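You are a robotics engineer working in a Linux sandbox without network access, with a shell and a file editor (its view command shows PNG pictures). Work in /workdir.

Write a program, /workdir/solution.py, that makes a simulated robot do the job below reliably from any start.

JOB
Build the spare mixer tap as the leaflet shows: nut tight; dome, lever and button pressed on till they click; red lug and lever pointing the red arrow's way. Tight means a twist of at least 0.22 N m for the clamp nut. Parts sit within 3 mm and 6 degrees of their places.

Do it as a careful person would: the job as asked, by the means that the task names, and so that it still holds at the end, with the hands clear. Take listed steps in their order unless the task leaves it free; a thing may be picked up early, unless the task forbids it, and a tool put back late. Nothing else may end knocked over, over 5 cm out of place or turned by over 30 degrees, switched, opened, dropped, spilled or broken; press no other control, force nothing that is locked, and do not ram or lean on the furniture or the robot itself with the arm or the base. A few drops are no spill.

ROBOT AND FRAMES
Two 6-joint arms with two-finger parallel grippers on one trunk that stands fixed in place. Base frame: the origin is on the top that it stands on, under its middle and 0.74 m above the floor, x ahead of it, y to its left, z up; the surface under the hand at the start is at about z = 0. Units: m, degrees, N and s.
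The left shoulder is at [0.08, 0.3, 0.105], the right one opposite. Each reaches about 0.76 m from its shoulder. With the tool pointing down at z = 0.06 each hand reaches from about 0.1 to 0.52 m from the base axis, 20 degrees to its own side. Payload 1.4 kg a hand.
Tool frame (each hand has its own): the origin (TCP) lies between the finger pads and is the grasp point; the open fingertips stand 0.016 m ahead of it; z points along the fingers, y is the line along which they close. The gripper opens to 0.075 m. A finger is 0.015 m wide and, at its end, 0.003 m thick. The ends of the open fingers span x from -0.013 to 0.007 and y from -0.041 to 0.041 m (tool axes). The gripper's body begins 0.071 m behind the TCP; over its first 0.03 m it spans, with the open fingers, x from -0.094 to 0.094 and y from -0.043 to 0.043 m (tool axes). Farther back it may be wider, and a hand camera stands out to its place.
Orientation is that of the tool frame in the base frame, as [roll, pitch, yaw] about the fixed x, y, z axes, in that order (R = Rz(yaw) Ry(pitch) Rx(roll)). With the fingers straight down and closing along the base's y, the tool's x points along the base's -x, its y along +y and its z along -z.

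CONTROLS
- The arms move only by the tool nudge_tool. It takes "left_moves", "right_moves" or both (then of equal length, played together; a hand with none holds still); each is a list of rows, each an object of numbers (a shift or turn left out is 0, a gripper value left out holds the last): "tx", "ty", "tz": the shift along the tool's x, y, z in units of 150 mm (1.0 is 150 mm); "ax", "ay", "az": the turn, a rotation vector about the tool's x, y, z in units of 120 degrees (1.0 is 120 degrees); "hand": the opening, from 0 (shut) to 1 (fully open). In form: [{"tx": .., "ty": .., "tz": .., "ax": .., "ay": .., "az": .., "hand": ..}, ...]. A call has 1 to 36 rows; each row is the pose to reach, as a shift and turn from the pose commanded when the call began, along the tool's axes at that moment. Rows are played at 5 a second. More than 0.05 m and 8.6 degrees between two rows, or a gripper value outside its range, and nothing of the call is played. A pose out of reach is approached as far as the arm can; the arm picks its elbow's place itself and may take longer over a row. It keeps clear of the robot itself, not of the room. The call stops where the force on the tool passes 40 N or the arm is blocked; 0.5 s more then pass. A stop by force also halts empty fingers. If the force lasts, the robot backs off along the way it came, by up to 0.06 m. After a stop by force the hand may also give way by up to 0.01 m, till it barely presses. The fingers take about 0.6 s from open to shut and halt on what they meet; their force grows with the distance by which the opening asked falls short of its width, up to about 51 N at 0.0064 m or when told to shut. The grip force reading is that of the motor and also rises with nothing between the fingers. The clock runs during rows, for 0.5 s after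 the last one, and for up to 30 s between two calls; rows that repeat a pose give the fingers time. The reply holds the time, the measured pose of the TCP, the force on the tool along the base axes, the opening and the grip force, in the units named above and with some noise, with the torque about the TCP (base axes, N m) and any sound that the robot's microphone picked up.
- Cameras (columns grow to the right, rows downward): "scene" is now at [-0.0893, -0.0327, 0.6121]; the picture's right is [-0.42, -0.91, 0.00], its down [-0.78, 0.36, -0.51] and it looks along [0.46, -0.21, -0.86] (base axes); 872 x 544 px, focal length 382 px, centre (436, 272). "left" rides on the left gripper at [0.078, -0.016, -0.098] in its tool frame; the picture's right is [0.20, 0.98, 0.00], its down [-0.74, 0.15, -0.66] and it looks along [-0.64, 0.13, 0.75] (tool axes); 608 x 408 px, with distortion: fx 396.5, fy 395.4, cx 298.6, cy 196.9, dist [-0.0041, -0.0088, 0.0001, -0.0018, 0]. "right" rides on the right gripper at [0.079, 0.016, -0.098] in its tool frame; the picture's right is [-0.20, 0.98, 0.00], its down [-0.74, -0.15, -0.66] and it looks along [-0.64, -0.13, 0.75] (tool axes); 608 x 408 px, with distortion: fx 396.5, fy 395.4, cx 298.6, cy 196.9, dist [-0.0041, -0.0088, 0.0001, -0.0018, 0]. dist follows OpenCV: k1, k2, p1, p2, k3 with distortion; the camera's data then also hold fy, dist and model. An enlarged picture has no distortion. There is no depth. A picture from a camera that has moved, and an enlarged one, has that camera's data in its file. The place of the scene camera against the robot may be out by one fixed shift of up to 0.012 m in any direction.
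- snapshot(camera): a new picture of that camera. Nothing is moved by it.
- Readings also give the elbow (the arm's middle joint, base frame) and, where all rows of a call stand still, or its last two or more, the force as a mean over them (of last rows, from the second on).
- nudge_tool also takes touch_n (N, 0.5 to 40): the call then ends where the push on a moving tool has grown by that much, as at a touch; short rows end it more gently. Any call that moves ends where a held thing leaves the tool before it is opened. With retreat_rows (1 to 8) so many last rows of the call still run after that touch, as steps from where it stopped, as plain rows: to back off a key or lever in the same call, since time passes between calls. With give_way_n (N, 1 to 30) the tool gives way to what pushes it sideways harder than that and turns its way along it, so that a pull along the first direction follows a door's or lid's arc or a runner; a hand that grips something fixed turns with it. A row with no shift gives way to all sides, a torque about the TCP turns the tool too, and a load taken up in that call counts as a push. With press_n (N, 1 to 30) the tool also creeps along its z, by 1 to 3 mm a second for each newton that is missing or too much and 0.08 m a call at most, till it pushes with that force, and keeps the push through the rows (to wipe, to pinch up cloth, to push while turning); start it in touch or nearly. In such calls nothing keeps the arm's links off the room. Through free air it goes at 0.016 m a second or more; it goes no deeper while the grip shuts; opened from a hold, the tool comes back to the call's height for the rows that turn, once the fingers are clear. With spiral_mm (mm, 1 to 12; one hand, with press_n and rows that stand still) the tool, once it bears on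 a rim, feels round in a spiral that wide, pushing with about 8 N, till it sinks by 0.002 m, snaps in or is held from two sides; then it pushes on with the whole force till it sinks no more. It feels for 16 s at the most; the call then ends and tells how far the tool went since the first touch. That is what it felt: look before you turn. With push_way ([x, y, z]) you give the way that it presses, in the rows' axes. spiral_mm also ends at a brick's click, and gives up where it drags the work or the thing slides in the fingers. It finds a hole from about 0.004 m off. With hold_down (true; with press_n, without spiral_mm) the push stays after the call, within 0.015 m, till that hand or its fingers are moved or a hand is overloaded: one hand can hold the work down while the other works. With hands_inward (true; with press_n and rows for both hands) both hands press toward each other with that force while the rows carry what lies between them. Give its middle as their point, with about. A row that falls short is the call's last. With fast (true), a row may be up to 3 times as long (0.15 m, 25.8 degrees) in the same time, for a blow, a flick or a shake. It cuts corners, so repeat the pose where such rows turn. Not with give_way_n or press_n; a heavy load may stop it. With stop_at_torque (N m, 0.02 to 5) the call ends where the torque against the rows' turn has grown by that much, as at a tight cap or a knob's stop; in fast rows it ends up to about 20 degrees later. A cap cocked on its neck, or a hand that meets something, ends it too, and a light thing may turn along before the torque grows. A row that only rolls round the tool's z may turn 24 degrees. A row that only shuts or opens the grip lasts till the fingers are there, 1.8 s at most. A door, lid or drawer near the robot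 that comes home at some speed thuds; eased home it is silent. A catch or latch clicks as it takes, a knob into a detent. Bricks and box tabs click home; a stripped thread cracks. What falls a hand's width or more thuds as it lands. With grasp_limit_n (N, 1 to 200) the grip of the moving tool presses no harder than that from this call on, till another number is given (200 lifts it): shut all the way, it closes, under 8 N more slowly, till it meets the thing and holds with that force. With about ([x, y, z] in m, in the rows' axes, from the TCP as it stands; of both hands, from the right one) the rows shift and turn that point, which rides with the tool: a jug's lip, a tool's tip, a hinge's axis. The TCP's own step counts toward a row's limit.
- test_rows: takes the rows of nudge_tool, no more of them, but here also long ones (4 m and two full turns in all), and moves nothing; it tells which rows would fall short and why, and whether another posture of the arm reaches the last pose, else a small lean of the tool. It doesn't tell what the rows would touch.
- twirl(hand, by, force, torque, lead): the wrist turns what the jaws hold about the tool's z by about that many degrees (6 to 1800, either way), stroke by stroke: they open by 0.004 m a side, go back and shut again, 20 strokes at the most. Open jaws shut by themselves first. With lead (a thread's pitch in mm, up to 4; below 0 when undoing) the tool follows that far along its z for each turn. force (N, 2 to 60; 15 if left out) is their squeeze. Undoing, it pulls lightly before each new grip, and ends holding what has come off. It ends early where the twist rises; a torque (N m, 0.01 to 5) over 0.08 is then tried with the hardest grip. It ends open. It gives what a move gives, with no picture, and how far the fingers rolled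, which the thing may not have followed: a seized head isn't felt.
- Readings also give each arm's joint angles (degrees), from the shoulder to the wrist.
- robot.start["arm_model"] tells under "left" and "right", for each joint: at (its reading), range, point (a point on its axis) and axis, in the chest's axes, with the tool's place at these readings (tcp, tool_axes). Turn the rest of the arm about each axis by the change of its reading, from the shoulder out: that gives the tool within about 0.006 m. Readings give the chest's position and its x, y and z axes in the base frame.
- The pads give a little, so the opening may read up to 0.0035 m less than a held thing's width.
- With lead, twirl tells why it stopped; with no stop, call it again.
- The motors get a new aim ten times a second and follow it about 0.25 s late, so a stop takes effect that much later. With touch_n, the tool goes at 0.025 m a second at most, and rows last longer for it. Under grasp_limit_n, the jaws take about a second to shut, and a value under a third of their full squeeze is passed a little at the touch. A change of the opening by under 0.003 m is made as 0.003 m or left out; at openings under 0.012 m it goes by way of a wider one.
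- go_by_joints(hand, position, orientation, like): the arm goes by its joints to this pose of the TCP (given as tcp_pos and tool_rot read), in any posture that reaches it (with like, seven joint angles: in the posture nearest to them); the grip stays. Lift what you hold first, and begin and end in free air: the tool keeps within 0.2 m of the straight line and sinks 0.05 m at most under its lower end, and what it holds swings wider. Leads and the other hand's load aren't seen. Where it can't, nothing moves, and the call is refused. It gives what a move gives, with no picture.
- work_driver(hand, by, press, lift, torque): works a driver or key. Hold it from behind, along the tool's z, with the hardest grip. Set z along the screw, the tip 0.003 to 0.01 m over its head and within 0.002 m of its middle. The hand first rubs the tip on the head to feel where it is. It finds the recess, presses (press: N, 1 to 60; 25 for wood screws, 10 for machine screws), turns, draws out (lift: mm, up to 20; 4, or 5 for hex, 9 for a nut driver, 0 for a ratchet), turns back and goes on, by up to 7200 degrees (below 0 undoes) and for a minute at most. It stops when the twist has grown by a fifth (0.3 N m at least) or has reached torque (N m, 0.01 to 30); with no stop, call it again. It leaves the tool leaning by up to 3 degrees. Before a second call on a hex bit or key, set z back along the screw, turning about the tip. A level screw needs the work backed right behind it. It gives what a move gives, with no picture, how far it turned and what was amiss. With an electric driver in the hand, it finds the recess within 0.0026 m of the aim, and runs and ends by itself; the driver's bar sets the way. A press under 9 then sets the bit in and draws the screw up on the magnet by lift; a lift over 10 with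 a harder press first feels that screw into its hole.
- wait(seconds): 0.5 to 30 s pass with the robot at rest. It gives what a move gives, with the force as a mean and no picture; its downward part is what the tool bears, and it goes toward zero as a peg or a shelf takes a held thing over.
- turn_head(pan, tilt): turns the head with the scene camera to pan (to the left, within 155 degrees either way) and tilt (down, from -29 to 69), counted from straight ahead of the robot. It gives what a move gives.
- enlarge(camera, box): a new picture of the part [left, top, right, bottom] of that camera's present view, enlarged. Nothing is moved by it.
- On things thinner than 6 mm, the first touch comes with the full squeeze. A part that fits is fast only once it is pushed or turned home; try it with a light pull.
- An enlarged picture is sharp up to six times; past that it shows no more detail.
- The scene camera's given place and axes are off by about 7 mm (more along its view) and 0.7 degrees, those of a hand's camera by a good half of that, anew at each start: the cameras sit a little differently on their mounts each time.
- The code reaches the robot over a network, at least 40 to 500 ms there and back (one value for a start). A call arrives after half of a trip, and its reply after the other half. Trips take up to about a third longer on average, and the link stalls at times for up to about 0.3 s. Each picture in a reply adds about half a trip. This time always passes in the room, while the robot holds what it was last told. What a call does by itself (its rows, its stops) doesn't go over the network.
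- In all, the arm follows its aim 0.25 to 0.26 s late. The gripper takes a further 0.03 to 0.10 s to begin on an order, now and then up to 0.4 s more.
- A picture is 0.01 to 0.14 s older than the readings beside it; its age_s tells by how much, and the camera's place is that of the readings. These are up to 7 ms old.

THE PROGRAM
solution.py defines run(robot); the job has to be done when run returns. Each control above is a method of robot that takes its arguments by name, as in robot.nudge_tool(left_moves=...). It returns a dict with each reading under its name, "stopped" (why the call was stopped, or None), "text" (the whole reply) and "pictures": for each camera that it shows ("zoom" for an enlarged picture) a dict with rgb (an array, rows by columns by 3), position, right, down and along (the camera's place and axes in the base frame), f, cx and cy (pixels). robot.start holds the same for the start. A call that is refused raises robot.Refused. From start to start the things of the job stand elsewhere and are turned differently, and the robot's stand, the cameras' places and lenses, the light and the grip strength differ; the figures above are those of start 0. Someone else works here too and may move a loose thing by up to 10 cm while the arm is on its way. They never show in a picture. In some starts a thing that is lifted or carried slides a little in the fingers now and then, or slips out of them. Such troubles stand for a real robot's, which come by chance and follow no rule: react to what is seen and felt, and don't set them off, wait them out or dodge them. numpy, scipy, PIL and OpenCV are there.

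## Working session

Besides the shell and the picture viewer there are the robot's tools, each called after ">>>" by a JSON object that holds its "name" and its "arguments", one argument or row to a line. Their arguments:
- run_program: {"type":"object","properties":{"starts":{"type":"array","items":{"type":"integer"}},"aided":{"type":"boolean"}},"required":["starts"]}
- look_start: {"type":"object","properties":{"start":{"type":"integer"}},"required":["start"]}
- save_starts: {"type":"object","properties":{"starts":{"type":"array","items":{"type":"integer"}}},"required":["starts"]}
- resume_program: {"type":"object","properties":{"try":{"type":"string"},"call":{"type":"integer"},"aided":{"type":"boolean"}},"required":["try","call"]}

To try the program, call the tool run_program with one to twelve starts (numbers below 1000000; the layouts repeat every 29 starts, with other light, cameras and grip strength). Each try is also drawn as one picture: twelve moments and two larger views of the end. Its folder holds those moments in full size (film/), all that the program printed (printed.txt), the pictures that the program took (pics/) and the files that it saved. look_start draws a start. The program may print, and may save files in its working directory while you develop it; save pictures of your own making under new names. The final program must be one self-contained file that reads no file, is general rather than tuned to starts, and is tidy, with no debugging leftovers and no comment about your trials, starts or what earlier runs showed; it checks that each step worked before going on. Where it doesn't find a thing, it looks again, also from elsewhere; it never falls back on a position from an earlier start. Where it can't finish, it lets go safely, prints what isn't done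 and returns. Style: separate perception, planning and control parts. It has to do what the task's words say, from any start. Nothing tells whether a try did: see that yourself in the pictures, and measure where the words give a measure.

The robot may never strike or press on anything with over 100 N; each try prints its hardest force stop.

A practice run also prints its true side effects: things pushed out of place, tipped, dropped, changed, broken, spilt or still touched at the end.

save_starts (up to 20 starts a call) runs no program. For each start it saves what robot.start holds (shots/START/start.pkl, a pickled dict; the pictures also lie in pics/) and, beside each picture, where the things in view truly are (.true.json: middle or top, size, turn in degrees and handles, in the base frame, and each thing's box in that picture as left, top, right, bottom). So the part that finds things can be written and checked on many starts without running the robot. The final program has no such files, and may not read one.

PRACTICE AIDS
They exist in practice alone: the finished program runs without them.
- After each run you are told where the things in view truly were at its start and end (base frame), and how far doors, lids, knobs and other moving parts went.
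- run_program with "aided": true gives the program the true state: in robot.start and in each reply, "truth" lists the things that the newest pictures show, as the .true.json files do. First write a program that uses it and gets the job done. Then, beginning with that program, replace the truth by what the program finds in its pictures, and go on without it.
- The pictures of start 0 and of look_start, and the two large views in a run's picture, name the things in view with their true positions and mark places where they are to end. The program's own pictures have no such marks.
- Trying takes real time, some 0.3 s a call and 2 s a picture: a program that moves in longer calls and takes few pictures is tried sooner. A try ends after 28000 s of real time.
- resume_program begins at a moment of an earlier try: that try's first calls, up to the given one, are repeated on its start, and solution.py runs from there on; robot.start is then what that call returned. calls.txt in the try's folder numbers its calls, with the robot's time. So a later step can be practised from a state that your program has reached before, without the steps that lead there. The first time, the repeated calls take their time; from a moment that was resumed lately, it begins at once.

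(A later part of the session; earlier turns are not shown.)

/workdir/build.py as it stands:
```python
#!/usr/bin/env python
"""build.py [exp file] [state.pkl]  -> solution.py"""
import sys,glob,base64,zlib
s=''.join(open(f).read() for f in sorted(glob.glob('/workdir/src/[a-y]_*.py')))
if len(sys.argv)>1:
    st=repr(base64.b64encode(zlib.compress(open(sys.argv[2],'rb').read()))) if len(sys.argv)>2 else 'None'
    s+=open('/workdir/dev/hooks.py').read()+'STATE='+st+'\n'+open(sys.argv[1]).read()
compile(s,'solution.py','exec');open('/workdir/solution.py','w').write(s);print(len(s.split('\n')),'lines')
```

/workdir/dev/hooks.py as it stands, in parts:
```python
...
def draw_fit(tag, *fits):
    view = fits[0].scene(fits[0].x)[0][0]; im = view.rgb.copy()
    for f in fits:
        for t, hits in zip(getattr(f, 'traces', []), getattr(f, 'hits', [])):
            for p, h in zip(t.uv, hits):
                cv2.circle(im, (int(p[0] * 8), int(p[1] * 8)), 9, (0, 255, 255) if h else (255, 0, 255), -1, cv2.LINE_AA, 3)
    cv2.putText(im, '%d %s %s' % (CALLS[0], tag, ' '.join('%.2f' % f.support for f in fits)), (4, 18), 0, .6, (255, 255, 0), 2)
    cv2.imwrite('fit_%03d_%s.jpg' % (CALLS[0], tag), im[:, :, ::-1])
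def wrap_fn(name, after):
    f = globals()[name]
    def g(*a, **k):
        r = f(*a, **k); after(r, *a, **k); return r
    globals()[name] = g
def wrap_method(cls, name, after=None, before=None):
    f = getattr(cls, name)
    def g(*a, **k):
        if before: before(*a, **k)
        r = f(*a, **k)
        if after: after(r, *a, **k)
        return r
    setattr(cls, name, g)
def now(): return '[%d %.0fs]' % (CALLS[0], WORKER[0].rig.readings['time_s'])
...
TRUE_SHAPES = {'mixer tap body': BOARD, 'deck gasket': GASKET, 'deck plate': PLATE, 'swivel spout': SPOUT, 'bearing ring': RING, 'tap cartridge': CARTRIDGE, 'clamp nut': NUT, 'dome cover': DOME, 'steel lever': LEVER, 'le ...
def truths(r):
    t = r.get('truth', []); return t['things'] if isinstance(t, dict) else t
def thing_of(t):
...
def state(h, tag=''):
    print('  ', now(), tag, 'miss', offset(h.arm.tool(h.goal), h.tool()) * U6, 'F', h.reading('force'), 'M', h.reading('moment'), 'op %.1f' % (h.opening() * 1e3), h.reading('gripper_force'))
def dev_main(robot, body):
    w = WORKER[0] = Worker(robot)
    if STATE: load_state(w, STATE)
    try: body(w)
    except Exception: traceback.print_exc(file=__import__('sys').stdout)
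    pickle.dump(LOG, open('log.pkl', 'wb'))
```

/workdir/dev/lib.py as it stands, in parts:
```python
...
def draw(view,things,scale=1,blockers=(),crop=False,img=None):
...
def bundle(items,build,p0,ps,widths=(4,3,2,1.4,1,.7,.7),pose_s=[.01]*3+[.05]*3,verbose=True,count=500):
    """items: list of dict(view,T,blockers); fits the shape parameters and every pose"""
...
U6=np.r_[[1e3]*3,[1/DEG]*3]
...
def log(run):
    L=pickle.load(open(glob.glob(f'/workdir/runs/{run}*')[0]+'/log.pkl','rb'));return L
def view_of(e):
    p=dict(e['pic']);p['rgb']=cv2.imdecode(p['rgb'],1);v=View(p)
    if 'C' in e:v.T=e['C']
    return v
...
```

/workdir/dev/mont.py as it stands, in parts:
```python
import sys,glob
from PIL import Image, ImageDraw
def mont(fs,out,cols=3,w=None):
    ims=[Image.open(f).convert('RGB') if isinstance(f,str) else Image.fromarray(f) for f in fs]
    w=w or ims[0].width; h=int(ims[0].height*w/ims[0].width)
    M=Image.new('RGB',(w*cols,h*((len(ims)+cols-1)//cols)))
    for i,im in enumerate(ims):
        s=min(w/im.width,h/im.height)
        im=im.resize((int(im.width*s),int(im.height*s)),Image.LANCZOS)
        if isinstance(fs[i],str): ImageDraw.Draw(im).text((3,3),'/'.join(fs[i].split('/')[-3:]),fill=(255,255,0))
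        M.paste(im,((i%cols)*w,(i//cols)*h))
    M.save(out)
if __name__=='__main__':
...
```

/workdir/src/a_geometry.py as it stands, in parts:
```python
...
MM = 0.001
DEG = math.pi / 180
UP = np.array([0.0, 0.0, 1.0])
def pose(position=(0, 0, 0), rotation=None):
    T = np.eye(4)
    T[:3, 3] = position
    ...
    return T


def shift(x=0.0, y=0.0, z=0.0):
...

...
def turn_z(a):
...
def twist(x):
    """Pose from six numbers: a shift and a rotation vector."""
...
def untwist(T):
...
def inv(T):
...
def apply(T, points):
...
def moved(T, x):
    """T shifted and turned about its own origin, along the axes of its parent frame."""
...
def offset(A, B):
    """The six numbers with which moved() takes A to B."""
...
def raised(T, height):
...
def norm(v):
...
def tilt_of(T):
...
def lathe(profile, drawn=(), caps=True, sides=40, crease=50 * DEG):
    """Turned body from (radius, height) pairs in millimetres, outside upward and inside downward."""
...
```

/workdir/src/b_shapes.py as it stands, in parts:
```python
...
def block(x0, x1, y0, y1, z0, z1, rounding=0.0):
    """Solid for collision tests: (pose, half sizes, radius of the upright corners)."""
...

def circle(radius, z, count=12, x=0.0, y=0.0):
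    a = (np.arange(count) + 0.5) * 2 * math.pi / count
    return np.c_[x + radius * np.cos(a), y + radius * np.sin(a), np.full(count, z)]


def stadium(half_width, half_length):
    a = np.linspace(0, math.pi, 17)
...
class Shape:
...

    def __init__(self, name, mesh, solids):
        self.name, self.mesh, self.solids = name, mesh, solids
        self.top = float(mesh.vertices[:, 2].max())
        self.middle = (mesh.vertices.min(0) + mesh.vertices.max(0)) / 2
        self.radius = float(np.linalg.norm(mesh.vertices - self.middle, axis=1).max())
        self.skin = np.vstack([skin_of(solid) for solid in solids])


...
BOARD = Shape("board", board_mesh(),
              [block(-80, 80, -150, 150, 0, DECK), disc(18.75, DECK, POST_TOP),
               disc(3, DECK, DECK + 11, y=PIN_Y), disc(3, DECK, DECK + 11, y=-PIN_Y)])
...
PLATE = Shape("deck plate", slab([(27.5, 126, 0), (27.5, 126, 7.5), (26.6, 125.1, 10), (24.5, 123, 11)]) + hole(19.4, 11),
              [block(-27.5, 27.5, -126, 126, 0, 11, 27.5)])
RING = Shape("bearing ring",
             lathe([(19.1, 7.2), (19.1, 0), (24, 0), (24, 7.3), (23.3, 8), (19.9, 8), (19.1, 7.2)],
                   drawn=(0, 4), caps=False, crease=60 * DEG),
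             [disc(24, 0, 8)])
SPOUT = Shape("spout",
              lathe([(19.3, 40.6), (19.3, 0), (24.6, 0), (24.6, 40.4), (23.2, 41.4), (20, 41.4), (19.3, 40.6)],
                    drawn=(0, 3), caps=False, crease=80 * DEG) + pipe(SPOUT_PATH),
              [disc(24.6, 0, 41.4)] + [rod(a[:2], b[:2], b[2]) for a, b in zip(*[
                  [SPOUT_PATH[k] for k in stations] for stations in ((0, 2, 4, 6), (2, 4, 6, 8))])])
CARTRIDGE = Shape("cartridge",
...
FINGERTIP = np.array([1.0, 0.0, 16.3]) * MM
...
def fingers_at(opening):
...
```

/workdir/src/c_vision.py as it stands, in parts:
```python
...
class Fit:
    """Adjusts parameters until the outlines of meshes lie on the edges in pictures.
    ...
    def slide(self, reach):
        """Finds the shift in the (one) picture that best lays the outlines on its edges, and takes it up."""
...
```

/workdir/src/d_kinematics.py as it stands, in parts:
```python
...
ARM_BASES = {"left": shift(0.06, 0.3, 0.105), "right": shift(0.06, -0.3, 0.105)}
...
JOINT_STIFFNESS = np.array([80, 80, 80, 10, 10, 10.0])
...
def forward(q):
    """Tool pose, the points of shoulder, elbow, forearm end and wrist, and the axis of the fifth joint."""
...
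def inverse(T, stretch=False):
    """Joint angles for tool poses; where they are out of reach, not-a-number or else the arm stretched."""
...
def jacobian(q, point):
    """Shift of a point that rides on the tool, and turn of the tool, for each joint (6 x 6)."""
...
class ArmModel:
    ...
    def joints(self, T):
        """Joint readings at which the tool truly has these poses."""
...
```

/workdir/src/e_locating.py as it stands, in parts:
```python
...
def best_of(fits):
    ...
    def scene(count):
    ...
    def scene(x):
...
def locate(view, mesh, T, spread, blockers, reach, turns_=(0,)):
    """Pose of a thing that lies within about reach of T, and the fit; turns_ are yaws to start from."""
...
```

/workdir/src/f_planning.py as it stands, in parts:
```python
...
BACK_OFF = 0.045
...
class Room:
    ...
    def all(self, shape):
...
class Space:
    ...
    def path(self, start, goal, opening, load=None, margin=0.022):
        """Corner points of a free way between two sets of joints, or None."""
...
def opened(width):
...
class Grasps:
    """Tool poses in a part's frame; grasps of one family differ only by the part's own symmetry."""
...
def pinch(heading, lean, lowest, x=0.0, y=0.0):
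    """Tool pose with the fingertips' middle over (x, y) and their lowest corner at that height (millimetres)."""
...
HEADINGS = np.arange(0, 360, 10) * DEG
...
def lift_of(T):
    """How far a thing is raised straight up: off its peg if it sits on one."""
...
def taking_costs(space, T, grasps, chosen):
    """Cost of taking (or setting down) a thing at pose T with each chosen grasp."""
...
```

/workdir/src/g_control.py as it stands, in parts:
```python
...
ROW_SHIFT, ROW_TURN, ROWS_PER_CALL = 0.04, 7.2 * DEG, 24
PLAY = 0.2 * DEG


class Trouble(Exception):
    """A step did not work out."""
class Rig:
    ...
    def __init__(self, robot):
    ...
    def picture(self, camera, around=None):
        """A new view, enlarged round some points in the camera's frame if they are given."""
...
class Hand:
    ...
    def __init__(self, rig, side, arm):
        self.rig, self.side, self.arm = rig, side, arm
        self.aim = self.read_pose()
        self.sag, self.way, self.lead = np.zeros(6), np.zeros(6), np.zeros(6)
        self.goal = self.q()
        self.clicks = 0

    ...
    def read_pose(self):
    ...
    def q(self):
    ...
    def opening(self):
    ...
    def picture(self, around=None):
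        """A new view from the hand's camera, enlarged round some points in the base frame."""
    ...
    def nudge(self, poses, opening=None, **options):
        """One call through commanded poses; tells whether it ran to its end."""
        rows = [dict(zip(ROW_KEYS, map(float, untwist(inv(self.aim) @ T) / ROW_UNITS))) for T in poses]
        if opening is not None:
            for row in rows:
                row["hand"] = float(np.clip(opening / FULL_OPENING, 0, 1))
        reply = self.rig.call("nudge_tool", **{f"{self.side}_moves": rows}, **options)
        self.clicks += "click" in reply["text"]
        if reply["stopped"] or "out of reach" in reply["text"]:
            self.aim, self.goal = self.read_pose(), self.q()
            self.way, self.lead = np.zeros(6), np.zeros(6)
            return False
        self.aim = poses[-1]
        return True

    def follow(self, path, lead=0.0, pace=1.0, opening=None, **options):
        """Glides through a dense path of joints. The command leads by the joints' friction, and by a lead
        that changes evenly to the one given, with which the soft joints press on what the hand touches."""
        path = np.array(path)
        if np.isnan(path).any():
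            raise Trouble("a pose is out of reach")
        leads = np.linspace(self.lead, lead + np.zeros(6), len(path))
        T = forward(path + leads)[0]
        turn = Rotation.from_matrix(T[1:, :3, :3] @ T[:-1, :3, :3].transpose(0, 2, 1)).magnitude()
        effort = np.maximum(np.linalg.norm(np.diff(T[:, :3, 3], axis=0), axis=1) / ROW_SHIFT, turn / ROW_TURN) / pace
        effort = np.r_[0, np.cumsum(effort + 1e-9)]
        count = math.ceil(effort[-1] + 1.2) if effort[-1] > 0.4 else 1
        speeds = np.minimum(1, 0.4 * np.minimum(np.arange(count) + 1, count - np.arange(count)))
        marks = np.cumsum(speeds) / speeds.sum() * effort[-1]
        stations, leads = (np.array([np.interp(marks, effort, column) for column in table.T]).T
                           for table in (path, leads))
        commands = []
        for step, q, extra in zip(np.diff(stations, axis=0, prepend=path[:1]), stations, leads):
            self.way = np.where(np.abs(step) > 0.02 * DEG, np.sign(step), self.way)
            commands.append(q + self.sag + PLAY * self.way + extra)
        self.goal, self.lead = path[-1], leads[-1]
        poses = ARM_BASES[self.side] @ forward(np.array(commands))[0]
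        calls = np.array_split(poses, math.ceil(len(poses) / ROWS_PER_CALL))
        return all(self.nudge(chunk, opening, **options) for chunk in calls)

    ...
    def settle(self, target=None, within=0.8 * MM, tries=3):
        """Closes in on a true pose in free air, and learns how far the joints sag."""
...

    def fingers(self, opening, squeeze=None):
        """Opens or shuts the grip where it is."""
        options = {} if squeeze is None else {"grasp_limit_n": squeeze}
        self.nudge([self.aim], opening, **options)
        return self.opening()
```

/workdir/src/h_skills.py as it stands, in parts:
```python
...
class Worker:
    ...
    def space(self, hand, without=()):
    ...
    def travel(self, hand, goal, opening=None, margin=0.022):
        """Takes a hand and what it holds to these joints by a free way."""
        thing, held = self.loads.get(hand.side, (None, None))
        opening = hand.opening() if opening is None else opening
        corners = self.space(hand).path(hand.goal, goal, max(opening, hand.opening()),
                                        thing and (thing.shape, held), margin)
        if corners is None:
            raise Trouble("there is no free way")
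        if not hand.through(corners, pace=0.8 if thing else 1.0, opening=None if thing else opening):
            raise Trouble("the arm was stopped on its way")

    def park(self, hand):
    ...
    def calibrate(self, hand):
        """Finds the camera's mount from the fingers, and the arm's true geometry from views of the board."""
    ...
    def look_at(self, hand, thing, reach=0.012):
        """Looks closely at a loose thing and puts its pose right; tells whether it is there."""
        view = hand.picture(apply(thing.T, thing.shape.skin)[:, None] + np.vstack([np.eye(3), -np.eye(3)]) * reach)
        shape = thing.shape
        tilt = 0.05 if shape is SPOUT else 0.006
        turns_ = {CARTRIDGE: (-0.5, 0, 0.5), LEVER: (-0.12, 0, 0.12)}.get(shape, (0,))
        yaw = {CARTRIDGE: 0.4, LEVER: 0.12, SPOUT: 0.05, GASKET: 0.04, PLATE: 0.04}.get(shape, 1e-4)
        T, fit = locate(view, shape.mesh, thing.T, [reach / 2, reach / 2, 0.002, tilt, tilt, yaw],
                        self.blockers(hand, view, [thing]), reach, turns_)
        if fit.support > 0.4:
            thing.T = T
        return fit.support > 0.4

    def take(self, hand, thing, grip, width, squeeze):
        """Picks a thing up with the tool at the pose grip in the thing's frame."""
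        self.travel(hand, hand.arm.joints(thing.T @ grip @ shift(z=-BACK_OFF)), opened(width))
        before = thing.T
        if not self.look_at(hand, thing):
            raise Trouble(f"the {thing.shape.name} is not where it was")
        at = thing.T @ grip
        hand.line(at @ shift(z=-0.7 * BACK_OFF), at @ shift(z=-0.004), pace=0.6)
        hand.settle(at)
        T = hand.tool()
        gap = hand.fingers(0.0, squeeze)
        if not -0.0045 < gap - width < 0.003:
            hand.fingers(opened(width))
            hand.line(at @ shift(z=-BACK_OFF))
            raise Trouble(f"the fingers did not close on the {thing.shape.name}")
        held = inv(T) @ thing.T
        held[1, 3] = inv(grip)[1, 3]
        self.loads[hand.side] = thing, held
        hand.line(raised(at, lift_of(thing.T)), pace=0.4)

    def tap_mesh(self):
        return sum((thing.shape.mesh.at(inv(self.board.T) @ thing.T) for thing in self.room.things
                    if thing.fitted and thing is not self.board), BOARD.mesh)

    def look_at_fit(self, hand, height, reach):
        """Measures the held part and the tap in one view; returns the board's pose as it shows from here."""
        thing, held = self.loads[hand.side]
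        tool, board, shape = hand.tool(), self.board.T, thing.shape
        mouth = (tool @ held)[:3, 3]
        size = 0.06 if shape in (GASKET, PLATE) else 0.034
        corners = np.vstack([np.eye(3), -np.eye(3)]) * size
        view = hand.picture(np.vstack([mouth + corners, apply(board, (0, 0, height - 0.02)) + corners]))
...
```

View /tmp/a.png

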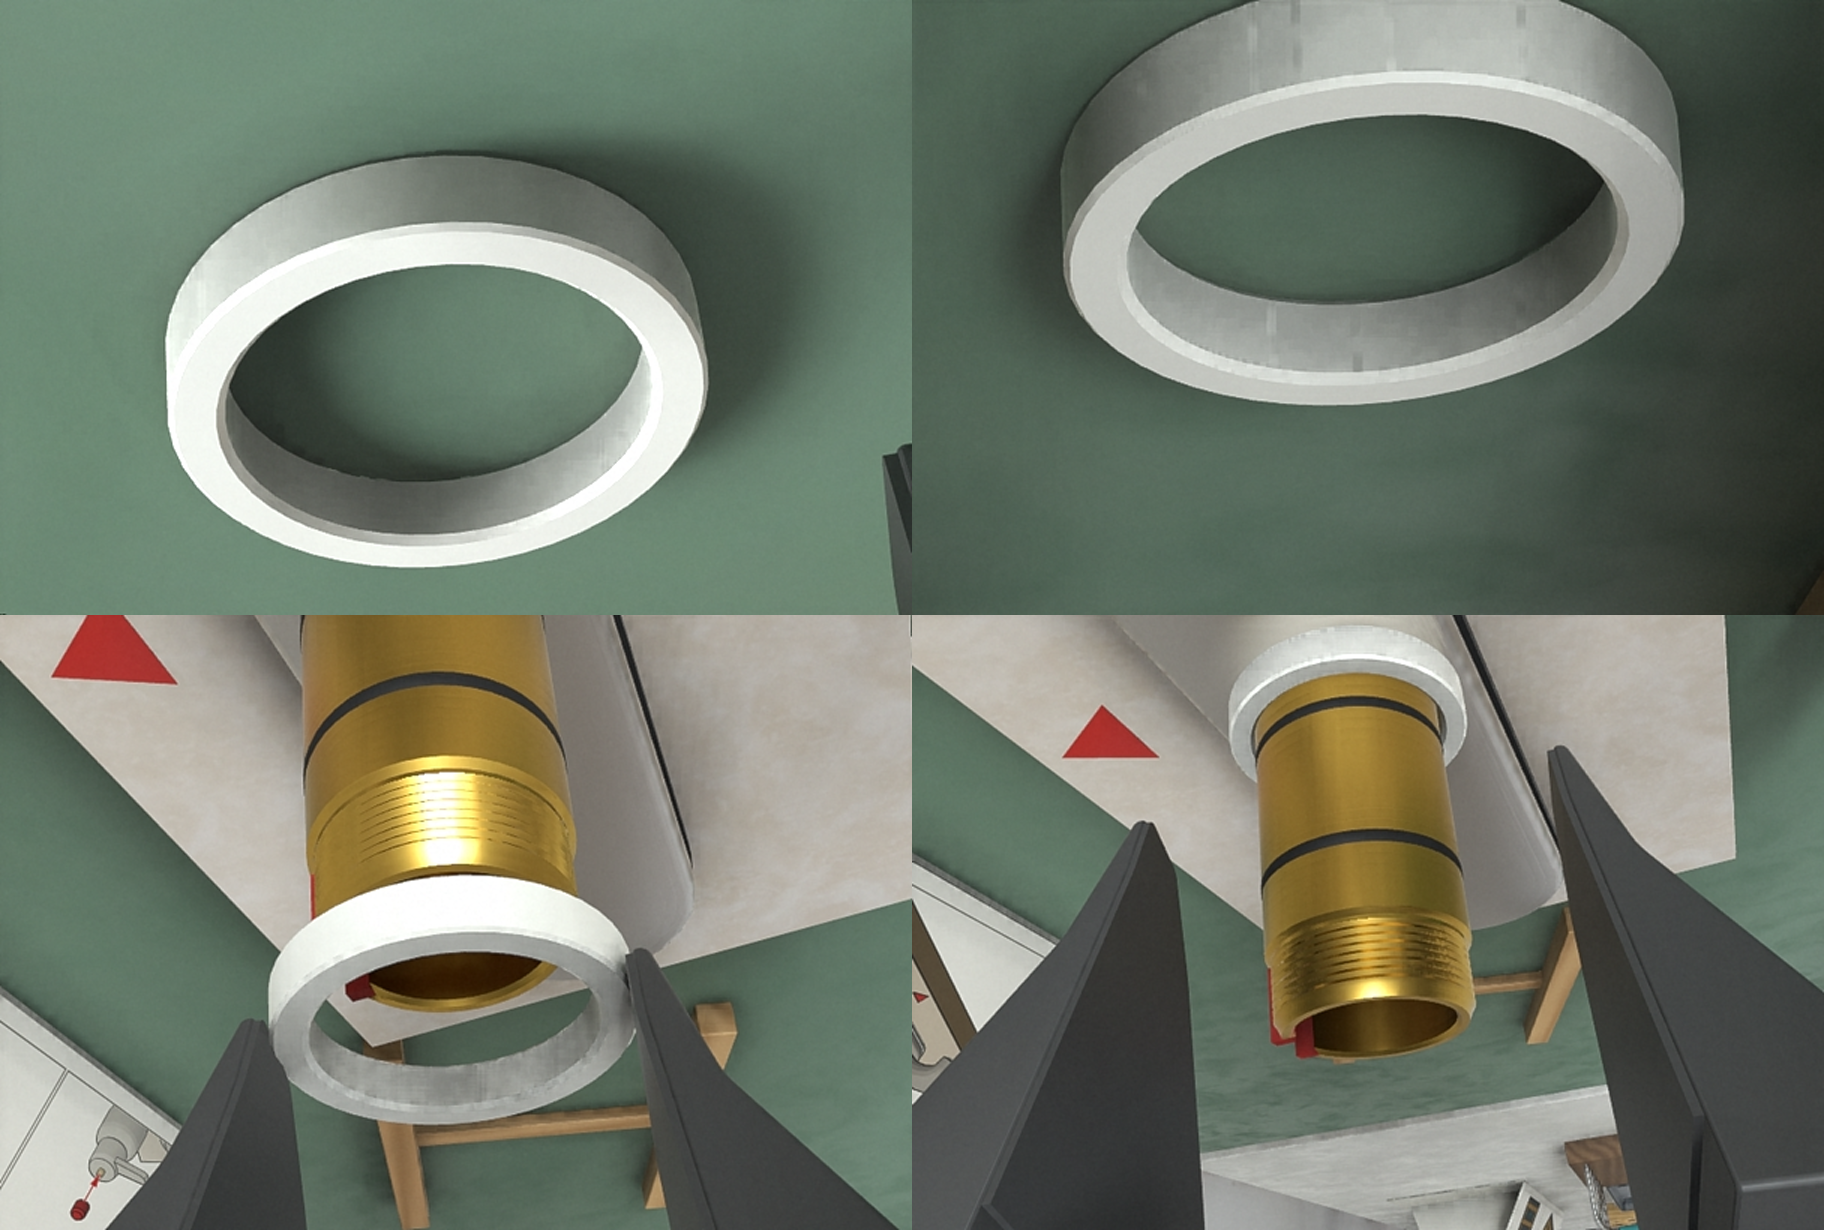

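```bash
cd /workdir/dev; cat >> lib.py <<'E'
def items_from(run,name,ns,mesh,reach=.012,tilt=.006,yaw=.03):
    L=log(run);out=[]
    for n in ns:
        e=L[[x['n'] for x in L].index(n)];v=view_of(e);W=e['world'];fing=(fingers_at(e['opening']),inv(e['mount']))
        ld=W['loads'].get(e['side'])
        if ld and W['things'][ld[0]][0]==name:T=e['C']@inv(e['mount'])@ld[1];tl=.08
        else:T=min([t[1] for t in W['things'] if t[0]==name],key=lambda T:norm(T[:3,3]-apply(e['C']@inv(e['mount']),[0,0,.05])));tl=tilt
        T,f=locate(v,mesh,T,[reach/2]*3+[tl,tl,yaw],[fing],reach)
        out.append(dict(view=v,T=inv(v.T)@T,blockers=[fing],T0=T,n=n,e=e))
    return out
E
cat > v.py <<'E'
from lib import *
def ring(p):
    ri,ro,h,ci,co,cb,cib=p
    return lathe([(ri,h-ci),(ri,cib),(ri+cib,0),(ro-cb,0),(ro,cb),(ro,h-co),(ro-co,h),(ri+ci,h),(ri,h-ci)],drawn=(0,5,6,7),caps=False,crease=60*DEG)
p0=[19.1,24,8,.9,.8,.8,.9]
I=items_from('008_start24','bearing ring',(97,163,104,108),ring(p0))+items_from('008_start27','bearing ring',(96,),ring(p0))
p=bundle(I,ring,p0,[.5,0,.3,.4,.4,.4,.4],widths=(4,3,2,1.4,1,.7,.7))
for i in I:print(i['n'],(i['view'].T@i['T'])[:3,3]*1e3,tilt_of(i['view'].T@i['T'])/DEG)
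mont([draw(i['view'],[(ring(p),i['T'])],blockers=i['blockers']) for i in I],'/tmp/a.png',3,608)
E
python v.py
```

```text
p [18.99 24.    7.39  0.81  0.51 -0.02  0.34] 
 sd [0.01 0.   0.03 0.01 0.01 0.03 0.05] 
 support [0.97 0.96 0.84 0.82 0.96]
97 [ 307.7808 -295.7017    5.3801] 0.9026188288812537
163 [460.4382  72.6438   3.6275] 0.257838582065852
104 [319.2937 124.296  135.3973] 0.3718272313665435
108 [317.513  122.5996 138.3798] 0.4927416757285836
96 [147.2315 174.7925   1.5266] 0.342993710894448
```

View /tmp/a.png

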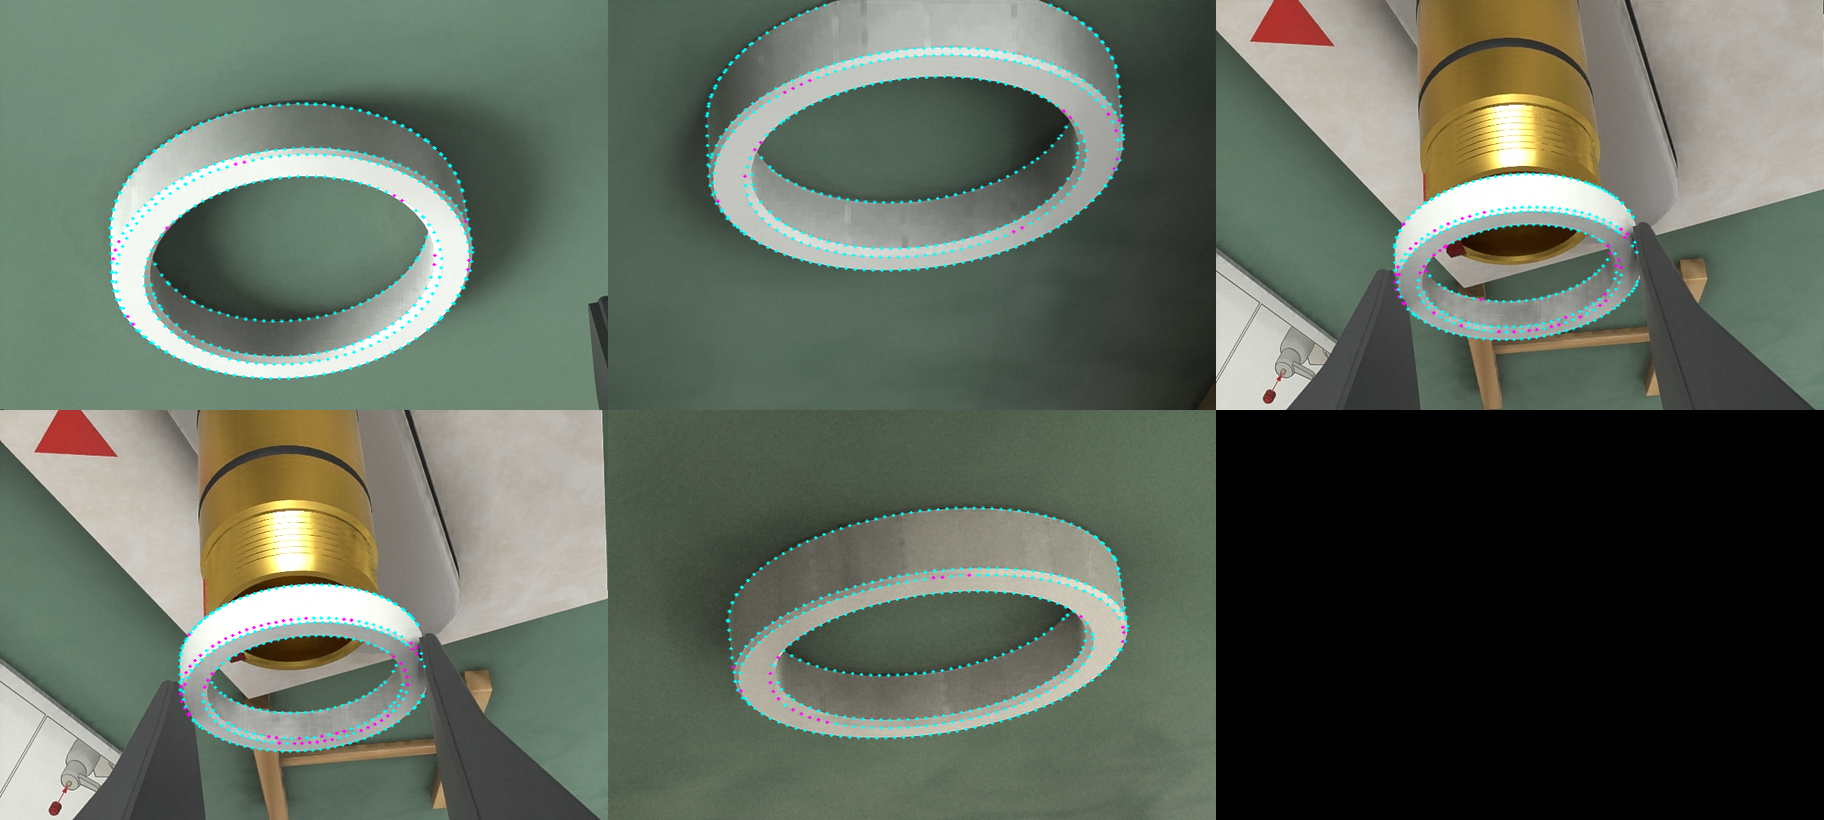

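```bash
cd /workdir; python - <<'E'
p='/workdir/src/b_shapes.py';s=open(p).read()
s=s.replace('''lathe([(19.1, 7.2), (19.1, 0), (24, 0), (24, 7.3), (23.3, 8), (19.9, 8), (19.1, 7.2)],
                   drawn=(0, 4), caps=False, crease=60 * DEG),''','''lathe([(19, 7.2), (19, 0.9), (19.8, 0), (23.5, 0), (24, 0.6), (24, 7.5), (23.5, 8), (19.8, 8), (19, 7.2)],
                   drawn=(0, 5, 6, 7), caps=False, crease=60 * DEG),''')
open(p,'w').write(s)
E
cd dev; cat > v.py <<'E'
from lib import *
L=log('008_start24');ims=[]
e=L[137];held=e['world']['loads']['right'][1];print('held',untwist(held)*U6, 'tool in part',inv(held)[:3,3]*1e3)
for n in (138,142,146,150):
    e=L[n-1];v=view_of(e);fing=(fingers_at(e['opening']),inv(e['mount']));X=inv(e['mount'])
    piv=apply(inv(held),FINGERTIP*.6);P=held@pose(piv)
    f=best_of(Fit(lambda x:[(v,SPOUT.mesh,X@moved(P,x)@pose(-piv))],[.003,.0004,.003,.012,.1,.03],[fing],start=[0,0,0,0,a,0]).slide(40).settle(16) for a in np.arange(-.3,.31,.06))
    print(n,e['r'].get('time_s'),f.support,f.x*U6);ims.append(draw(v,[(SPOUT.mesh,f.scene(f.x)[0][2])],blockers=[fing]))
ims+=[view_of(L[159]).rgb,view_of(L[129]).rgb]
mont(ims,'/tmp/a.png',3,608)
E
python v.py
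```

```text
held [   8.5698    0.       26.4071   26.0471 -148.1036   -7.1518] tool in part [-5.3857 -2.0267 27.1599]
138 None 0.8690476190476191 [ 2.044   0.4023 -2.3401 -0.2205 10.6907  0.438 ]
142 None 0.9047619047619048 [ 2.0058  0.3946 -2.2966 -0.2834 10.8554  0.5562]
146 None 0.611764705882353 [ 1.8743  0.4185 -1.586  -0.3354  6.0465  0.7616]
150 None 0.9390243902439024 [ 1.994   0.387  -2.3321 -0.2082 10.5548  0.5205]
```

View /tmp/a.png

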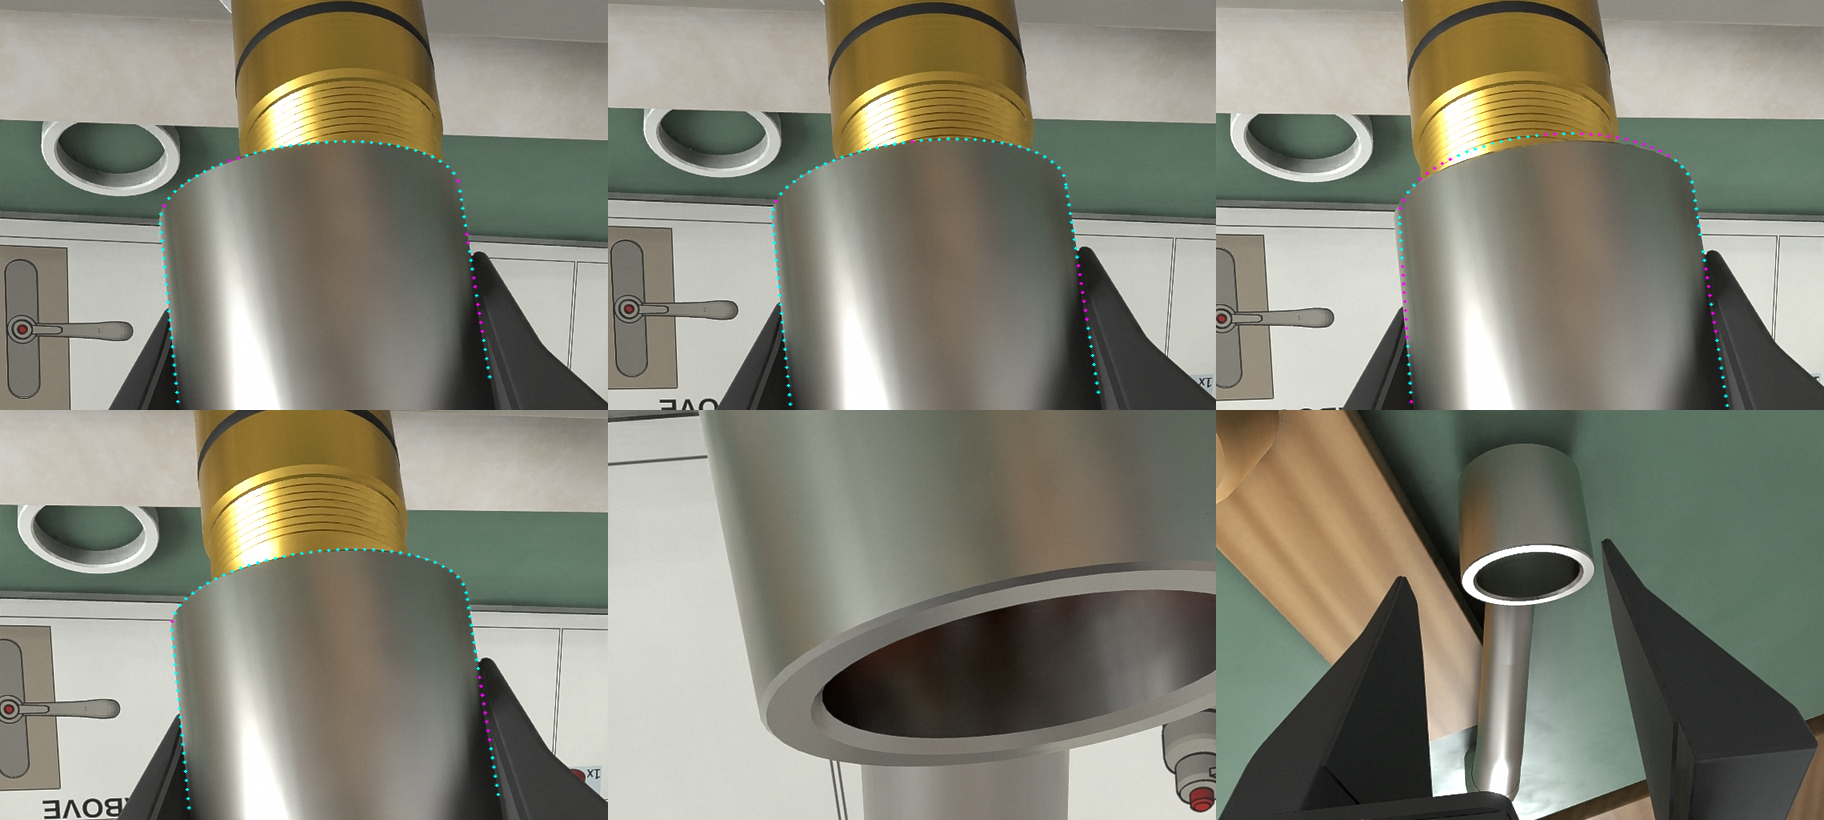

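```bash
cd /workdir; python - <<'E'
p='/workdir/src/g_control.py';s=open(p).read()
s=s.replace("PLAY = 0.2 * DEG\n","")
s=s.replace('''        self.sag, self.way, self.lead = np.zeros(6), np.zeros(6), np.zeros(6)
        self.goal = self.q()
''','''        self.goal, self.trim = self.q(), np.zeros(6)
        self.weight, self.push = np.zeros(3 + 1), np.zeros(6)
''')
s=s.replace('''            self.aim, self.goal = self.read_pose(), self.q()
            self.way, self.lead = np.zeros(6), np.zeros(6)
''','''            self.aim, self.goal, self.trim, self.push = self.read_pose(), self.q(), np.zeros(6), np.zeros(6)
''')
a=s.index('    def follow(');b=s.index('    def fingers(')
s=s[:a]+'''    def command(self, q, push):
        """Joints to ask for so that the soft arm stands at q, bears its load and exerts the push
        (force and torque at the tool's origin, along the base's axes)."""
        T = forward(q + self.arm.zeros)[0]
        lift = self.weight[0] * UP
        wrench = push + np.r_[lift, np.cross(T[:3, :3] @ self.weight[1:], lift)]
        return q + self.trim + jacobian(q + self.arm.zeros, T[:3, 3]).T @ wrench / JOINT_STIFFNESS

    def follow(self, path, push=0.0, pace=1.0, hold=0, opening=None, **options):
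        """Glides through a dense path of joints while the push changes evenly to the one given."""
        if np.isnan(path).any():
            raise Trouble("a pose is out of reach")
        pushes = np.linspace(self.push, push + np.zeros(6), len(path))
        commands = np.array([self.command(q, wrench) for q, wrench in zip(path, pushes)])
        T = np.concatenate([[inv(ARM_BASES[self.side]) @ self.aim], forward(commands)[0]])
        commands = np.vstack([inverse(T[0], stretch=True), commands])
        turn = Rotation.from_matrix(T[1:, :3, :3] @ T[:-1, :3, :3].transpose(0, 2, 1)).magnitude()
        effort = np.maximum(np.linalg.norm(np.diff(T[:, :3, 3], axis=0), axis=1) / ROW_SHIFT, turn / ROW_TURN) / pace
        effort = np.r_[0, np.cumsum(effort + 1e-9)]
        count = math.ceil(effort[-1] + 1.6) if effort[-1] > 0.4 else 1
        speeds = np.minimum(1, np.minimum(0.5 * (np.arange(count) + 1), 0.3 * (count - np.arange(count))))
        marks = np.r_[np.cumsum(speeds) / speeds.sum(), np.ones(hold)] * effort[-1]
        poses = ARM_BASES[self.side] @ forward(np.array([np.interp(marks, effort, c) for c in commands.T]).T)[0]
        self.goal, self.push = path[-1], pushes[-1]
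        calls = np.array_split(poses, math.ceil(len(poses) / ROWS_PER_CALL))
        return all(self.nudge(chunk, opening, **options) for chunk in calls)

    def through(self, corners, **options):
        self.trim = np.zeros(6)
        return self.follow(np.vstack([np.linspace(a, b, 25) for a, b in zip(corners, corners[1:])]), **options)

    def line(self, *targets, **options):
        """Moves the tool along straight lines through true poses."""
        stops = [self.arm.tool(self.goal), *targets]
        poses = [moved(A, share * offset(A, B)) for A, B in zip(stops, targets) for share in np.linspace(0, 1, 12)]
        return self.follow(self.arm.joints(np.array(poses)), **options)

    def miss(self, point=np.zeros(3)):
        """How far a point of the tool, and the tool's axes, are from where they should be."""
        return offset(self.tool() @ pose(point), self.arm.tool(self.goal) @ pose(point))

    def settle(self, within, upright=None, point=FINGERTIP, tries=3):
        """Closes in on the goal in free air till a point of the tool is within a distance of it, level and upright."""
        for _ in range(tries):
            miss = self.miss(point)
            if max(norm(miss[:2]), 0.04 * norm(miss[3:])) < within and abs(miss[2]) < (upright or within):
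                break
            self.trim = np.clip(self.trim + self.goal - self.q(), -3 * DEG, 3 * DEG)
            self.follow(self.goal[None], self.push, hold=1)

    def pressing(self, force, point, torque=(0, 0, 0)):
        """The push with which the hand exerts a force at a point, and a torque."""
        return np.r_[force, np.cross(point - self.arm.tool(self.goal)[:3, 3], force) + torque]

'''+s[b:]
s=s.replace("np.zeros(3 + 1)","np.zeros(4)")
open(p,'w').write(s)

p='/workdir/src/h_skills.py';s=open(p).read()
s=s.replace("pace=0.8 if thing else 1.0, opening","pace=0.8 if thing else 1.0, hold=1, opening")
a=s.index("        hand.line(at @ shift(z=-0.7");b=s.index("        T = hand.tool()\n")
s=s[:a]+'''        hand.line(at @ shift(z=-0.7 * BACK_OFF), at @ shift(z=-0.002), pace=0.6, hold=1)
        hand.goal = hand.arm.joints(at)
        hand.trim += hand.arm.joints(at @ shift(z=-0.002)) - hand.q()
        hand.line(at, hold=1)
        hand.settle(0.8 * MM, tries=2)
'''+s[b:]
s=s.replace('''        self.loads[hand.side] = thing, held
        hand.line(raised(at, lift_of(thing.T)), pace=0.4)
''','''        self.loads[hand.side] = thing, held
        hand.weight = np.r_[thing.shape.weight, apply(held, thing.shape.balance)]
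        hand.line(raised(at, lift_of(thing.T)), pace=0.4, hold=1)

    def look_at_load(self, hand, view=None, reach=0.005, blockers=()):
        """Measures how the part lies in the fingers; it may have slid, or swung about the line of the grip."""
        thing, held = self.loads[hand.side]
        if view is None:
            view = hand.picture(surroundings(hand.tool() @ held, thing.shape, 0.012))
        held, fit = locate_held(view, thing.shape, held, hand.arm.mount, hand.opening(), reach, blockers)
        if fit.support > 0.45:
            self.loads[hand.side] = thing, held
        return fit
''')
s=s.replace("view = hand.picture(apply(thing.T, thing.shape.skin)[:, None] + np.vstack([np.eye(3), -np.eye(3)]) * reach)","view = hand.picture(surroundings(thing.T, thing.shape, reach))")
open(p,'w').write(s)

p='/workdir/src/e_locating.py';s=open(p).read()
s+='''

def surroundings(T, shape, reach):
    """Points that span the part of a thing near its axis, and some room round it."""
    near = shape.skin[np.linalg.norm(shape.skin[:, :2], axis=1) < 0.075]
    return (apply(T, near)[:, None] + np.vstack([np.eye(3), -np.eye(3)]) * reach).reshape(-1, 3)


def locate_held(view, shape, held, mount, opening, reach, blockers=()):
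    """Pose in the tool's frame of a part between the fingers, and the fit."""
    tool, pivot = inv(mount), pose(FINGERTIP * 0.6)
    pixels = reach * view.focal[0] / norm(mount[:3, 3])

    def pose_at(x):
        return pivot @ twist(x) @ inv(pivot) @ held

    def scene(x):
        return [(view, shape.mesh, tool @ pose_at(x))]

    spread, blockers = [reach / 2, 0.0005, reach / 2, 0.02, 0.12, 0.03], [(fingers_at(opening), tool), *blockers]
    fit = Fit(scene, spread, blockers).slide(pixels).settle(max(6, pixels / 2))
    if fit.support < 0.85:
        swings = (-0.2, -0.12, -0.06, 0.06, 0.12, 0.2) + ((-0.4, -0.3, 0.3, 0.4) if fit.support < 0.6 else ())
        fit = best_of([fit] + [Fit(scene, spread, blockers, start=[0, 0, 0, 0, swing, 0]).slide(pixels)
                               .settle(max(6, pixels / 2)) for swing in swings])
    return pose_at(fit.x), fit
'''
open(p,'w').write(s)

p='/workdir/src/b_shapes.py';s=open(p).read()
s=s.replace('''    def __init__(self, name, mesh, solids):
        self.name, self.mesh, self.solids = name, mesh, solids
''','''    def __init__(self, name, mesh, solids, weight=0.0, balance=(0, 0, 0)):
        self.name, self.mesh, self.solids = name, mesh, solids
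        self.weight, self.balance = weight, np.array(balance) * MM
''')
s=s.replace("[block(-27.5, 27.5, -126, 126, 0, 11, 27.5)])","[block(-27.5, 27.5, -126, 126, 0, 11, 27.5)], weight=1.5)")
s=s.replace("((0, 2, 4, 6), (2, 4, 6, 8))])])","((0, 2, 4, 6), (2, 4, 6, 8))])],\n              weight=3.0, balance=(100, 0, 75))")
s=s.replace('''def circle(radius, z, count=12, x=0.0, y=0.0):
    a = (np.arange(count) + 0.5) * 2 * math.pi / count
    return np.c_[x + radius * np.cos(a), y + radius * np.sin(a), np.full(count, z)]


''','')
open(p,'w').write(s)
E
cat > dev/common.py <<'E'
wrap_fn('locate_held',lambda r,*a:(print(now(),'held %.2f'%r[1].support,r[1].count,r[1].x*U6),draw_fit('held',r[1])))
wrap_method(Hand,'settle',lambda r,h,*a,**k:state(h,'settled'))
wrap_method(Hand,'fingers',lambda r,h,*a,**k:state(h,'fingers'))
def layout(w):
    out=[t for t in truths(w.rig.robot.start) if t['name'] in TRUE_SHAPES and abs(t['centre'][1])<.8]
    w.room.things=[thing_of(t) for t in out];w.board=w.room.all(BOARD)[0];w.board.fitted=True
    w.room.mat=np.array([(1,0,-.68),(0,1,-.65),(0,-1,-.7),(-1,0,-.1)])
def calib(w,h):
    w.calibrate(h);print(h.side,h.arm.x[:6]*U6,h.arm.zeros/DEG,h.arm.x[12:]*U6)
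E
sed -i "s#s+=open('/workdir/dev/hooks.py').read()+#s+=open('/workdir/dev/hooks.py').read()+open('/workdir/dev/common.py').read()+#" build.py
cat > dev/exp3.py <<'E'
def trial(w,h,thing,grip,width,squeeze,tag,wait=False):
    print('--',tag)
    T0=thing.T
    f=h.fingers
    def spy(op,sq=None):
        if op==0:
            v=h.picture(surroundings(thing.T,thing.shape,.012));T,fit=locate_held(v,thing.shape,inv(h.tool())@thing.T,h.arm.mount,h.opening(),.005)
        r=f(op,sq)
        if op==0:
            v=h.picture(surroundings(thing.T,thing.shape,.012));T,fit=locate_held(v,thing.shape,inv(h.tool())@thing.T,h.arm.mount,h.opening(),.005)
        return r
    h.fingers=spy
    try:w.take(h,thing,grip,width,squeeze)
    except Trouble as e:print(e);return
    finally:del h.fingers
    state(h,'lifted');w.look_at_load(h)
    if wait:
        h.line(raised(h.arm.tool(h.goal),.03),hold=4);state(h,'higher');w.look_at_load(h)
    held=w.loads[h.side][1]
    h.line(raised(thing.T,.01)@inv(held),pace=.5);h.weight=np.zeros(4);h.line(thing.T@inv(held),pace=.3,hold=1)
    T=thing.T;w.loads.pop(h.side);h.fingers(opened(width));h.line(h.tool()@shift(z=-BACK_OFF),pace=.6)
def body(w):
    layout(w)
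    for h in w.hands.values(): w.park(h)
    h=w.hands['right'];calib(w,h)
    sp=w.room.all(SPOUT)[0]
    rows=[(pinch(hd*DEG,lean*DEG,low),.0492,0,(hd,lean,low)) for hd in range(0,360,15) for lean in range(-15,46,5) for low in (2,)]
    keys=[r[3] for r in rows];G=Grasps(SPOUT,[r[:3]+(k,) for k,r in enumerate(rows)])
    ks=[keys[[np.allclose(T,r[0]) for r in rows].index(True)] for T in G.T]
    c=taking_costs(w.space(h,[sp]),sp.T,G,slice(None))+np.array([abs(k[1]-20)/30 for k in ks])
    done=0
    for cls in (0,30,45,60):
        ok=[i for i,k in enumerate(ks) if min(k[0]%180,180-k[0]%180)==cls and np.isfinite(c[i])]
        if ok:
            i=min(ok,key=lambda i:c[i]);trial(w,h,sp,G.T[i],.0492,200,('spout',ks[i]),True)
    ring=min(w.room.all(RING),key=lambda t:t.T[1,3])
    for lean,low,x in((25,.5,0),(40,.5,3),(10,.5,0)):
        G=Grasps(RING,[(pinch(hd,lean*DEG,low)@shift(0),.048,0,k) for k,hd in enumerate(HEADINGS)])
        G.T=np.array([turn_z(hd)@shift(x=x*MM)@pinch(0,lean*DEG,low) for hd in HEADINGS])
        c=taking_costs(w.space(h,[ring]),ring.T,G,slice(None))
        if np.isfinite(c.min()):trial(w,h,ring,G.T[c.argmin()],.048,25,('ring',lean,low,x))
def run(robot): dev_main(robot,body)
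E
python build.py dev/exp3.py
```

```text
1645 lines
```

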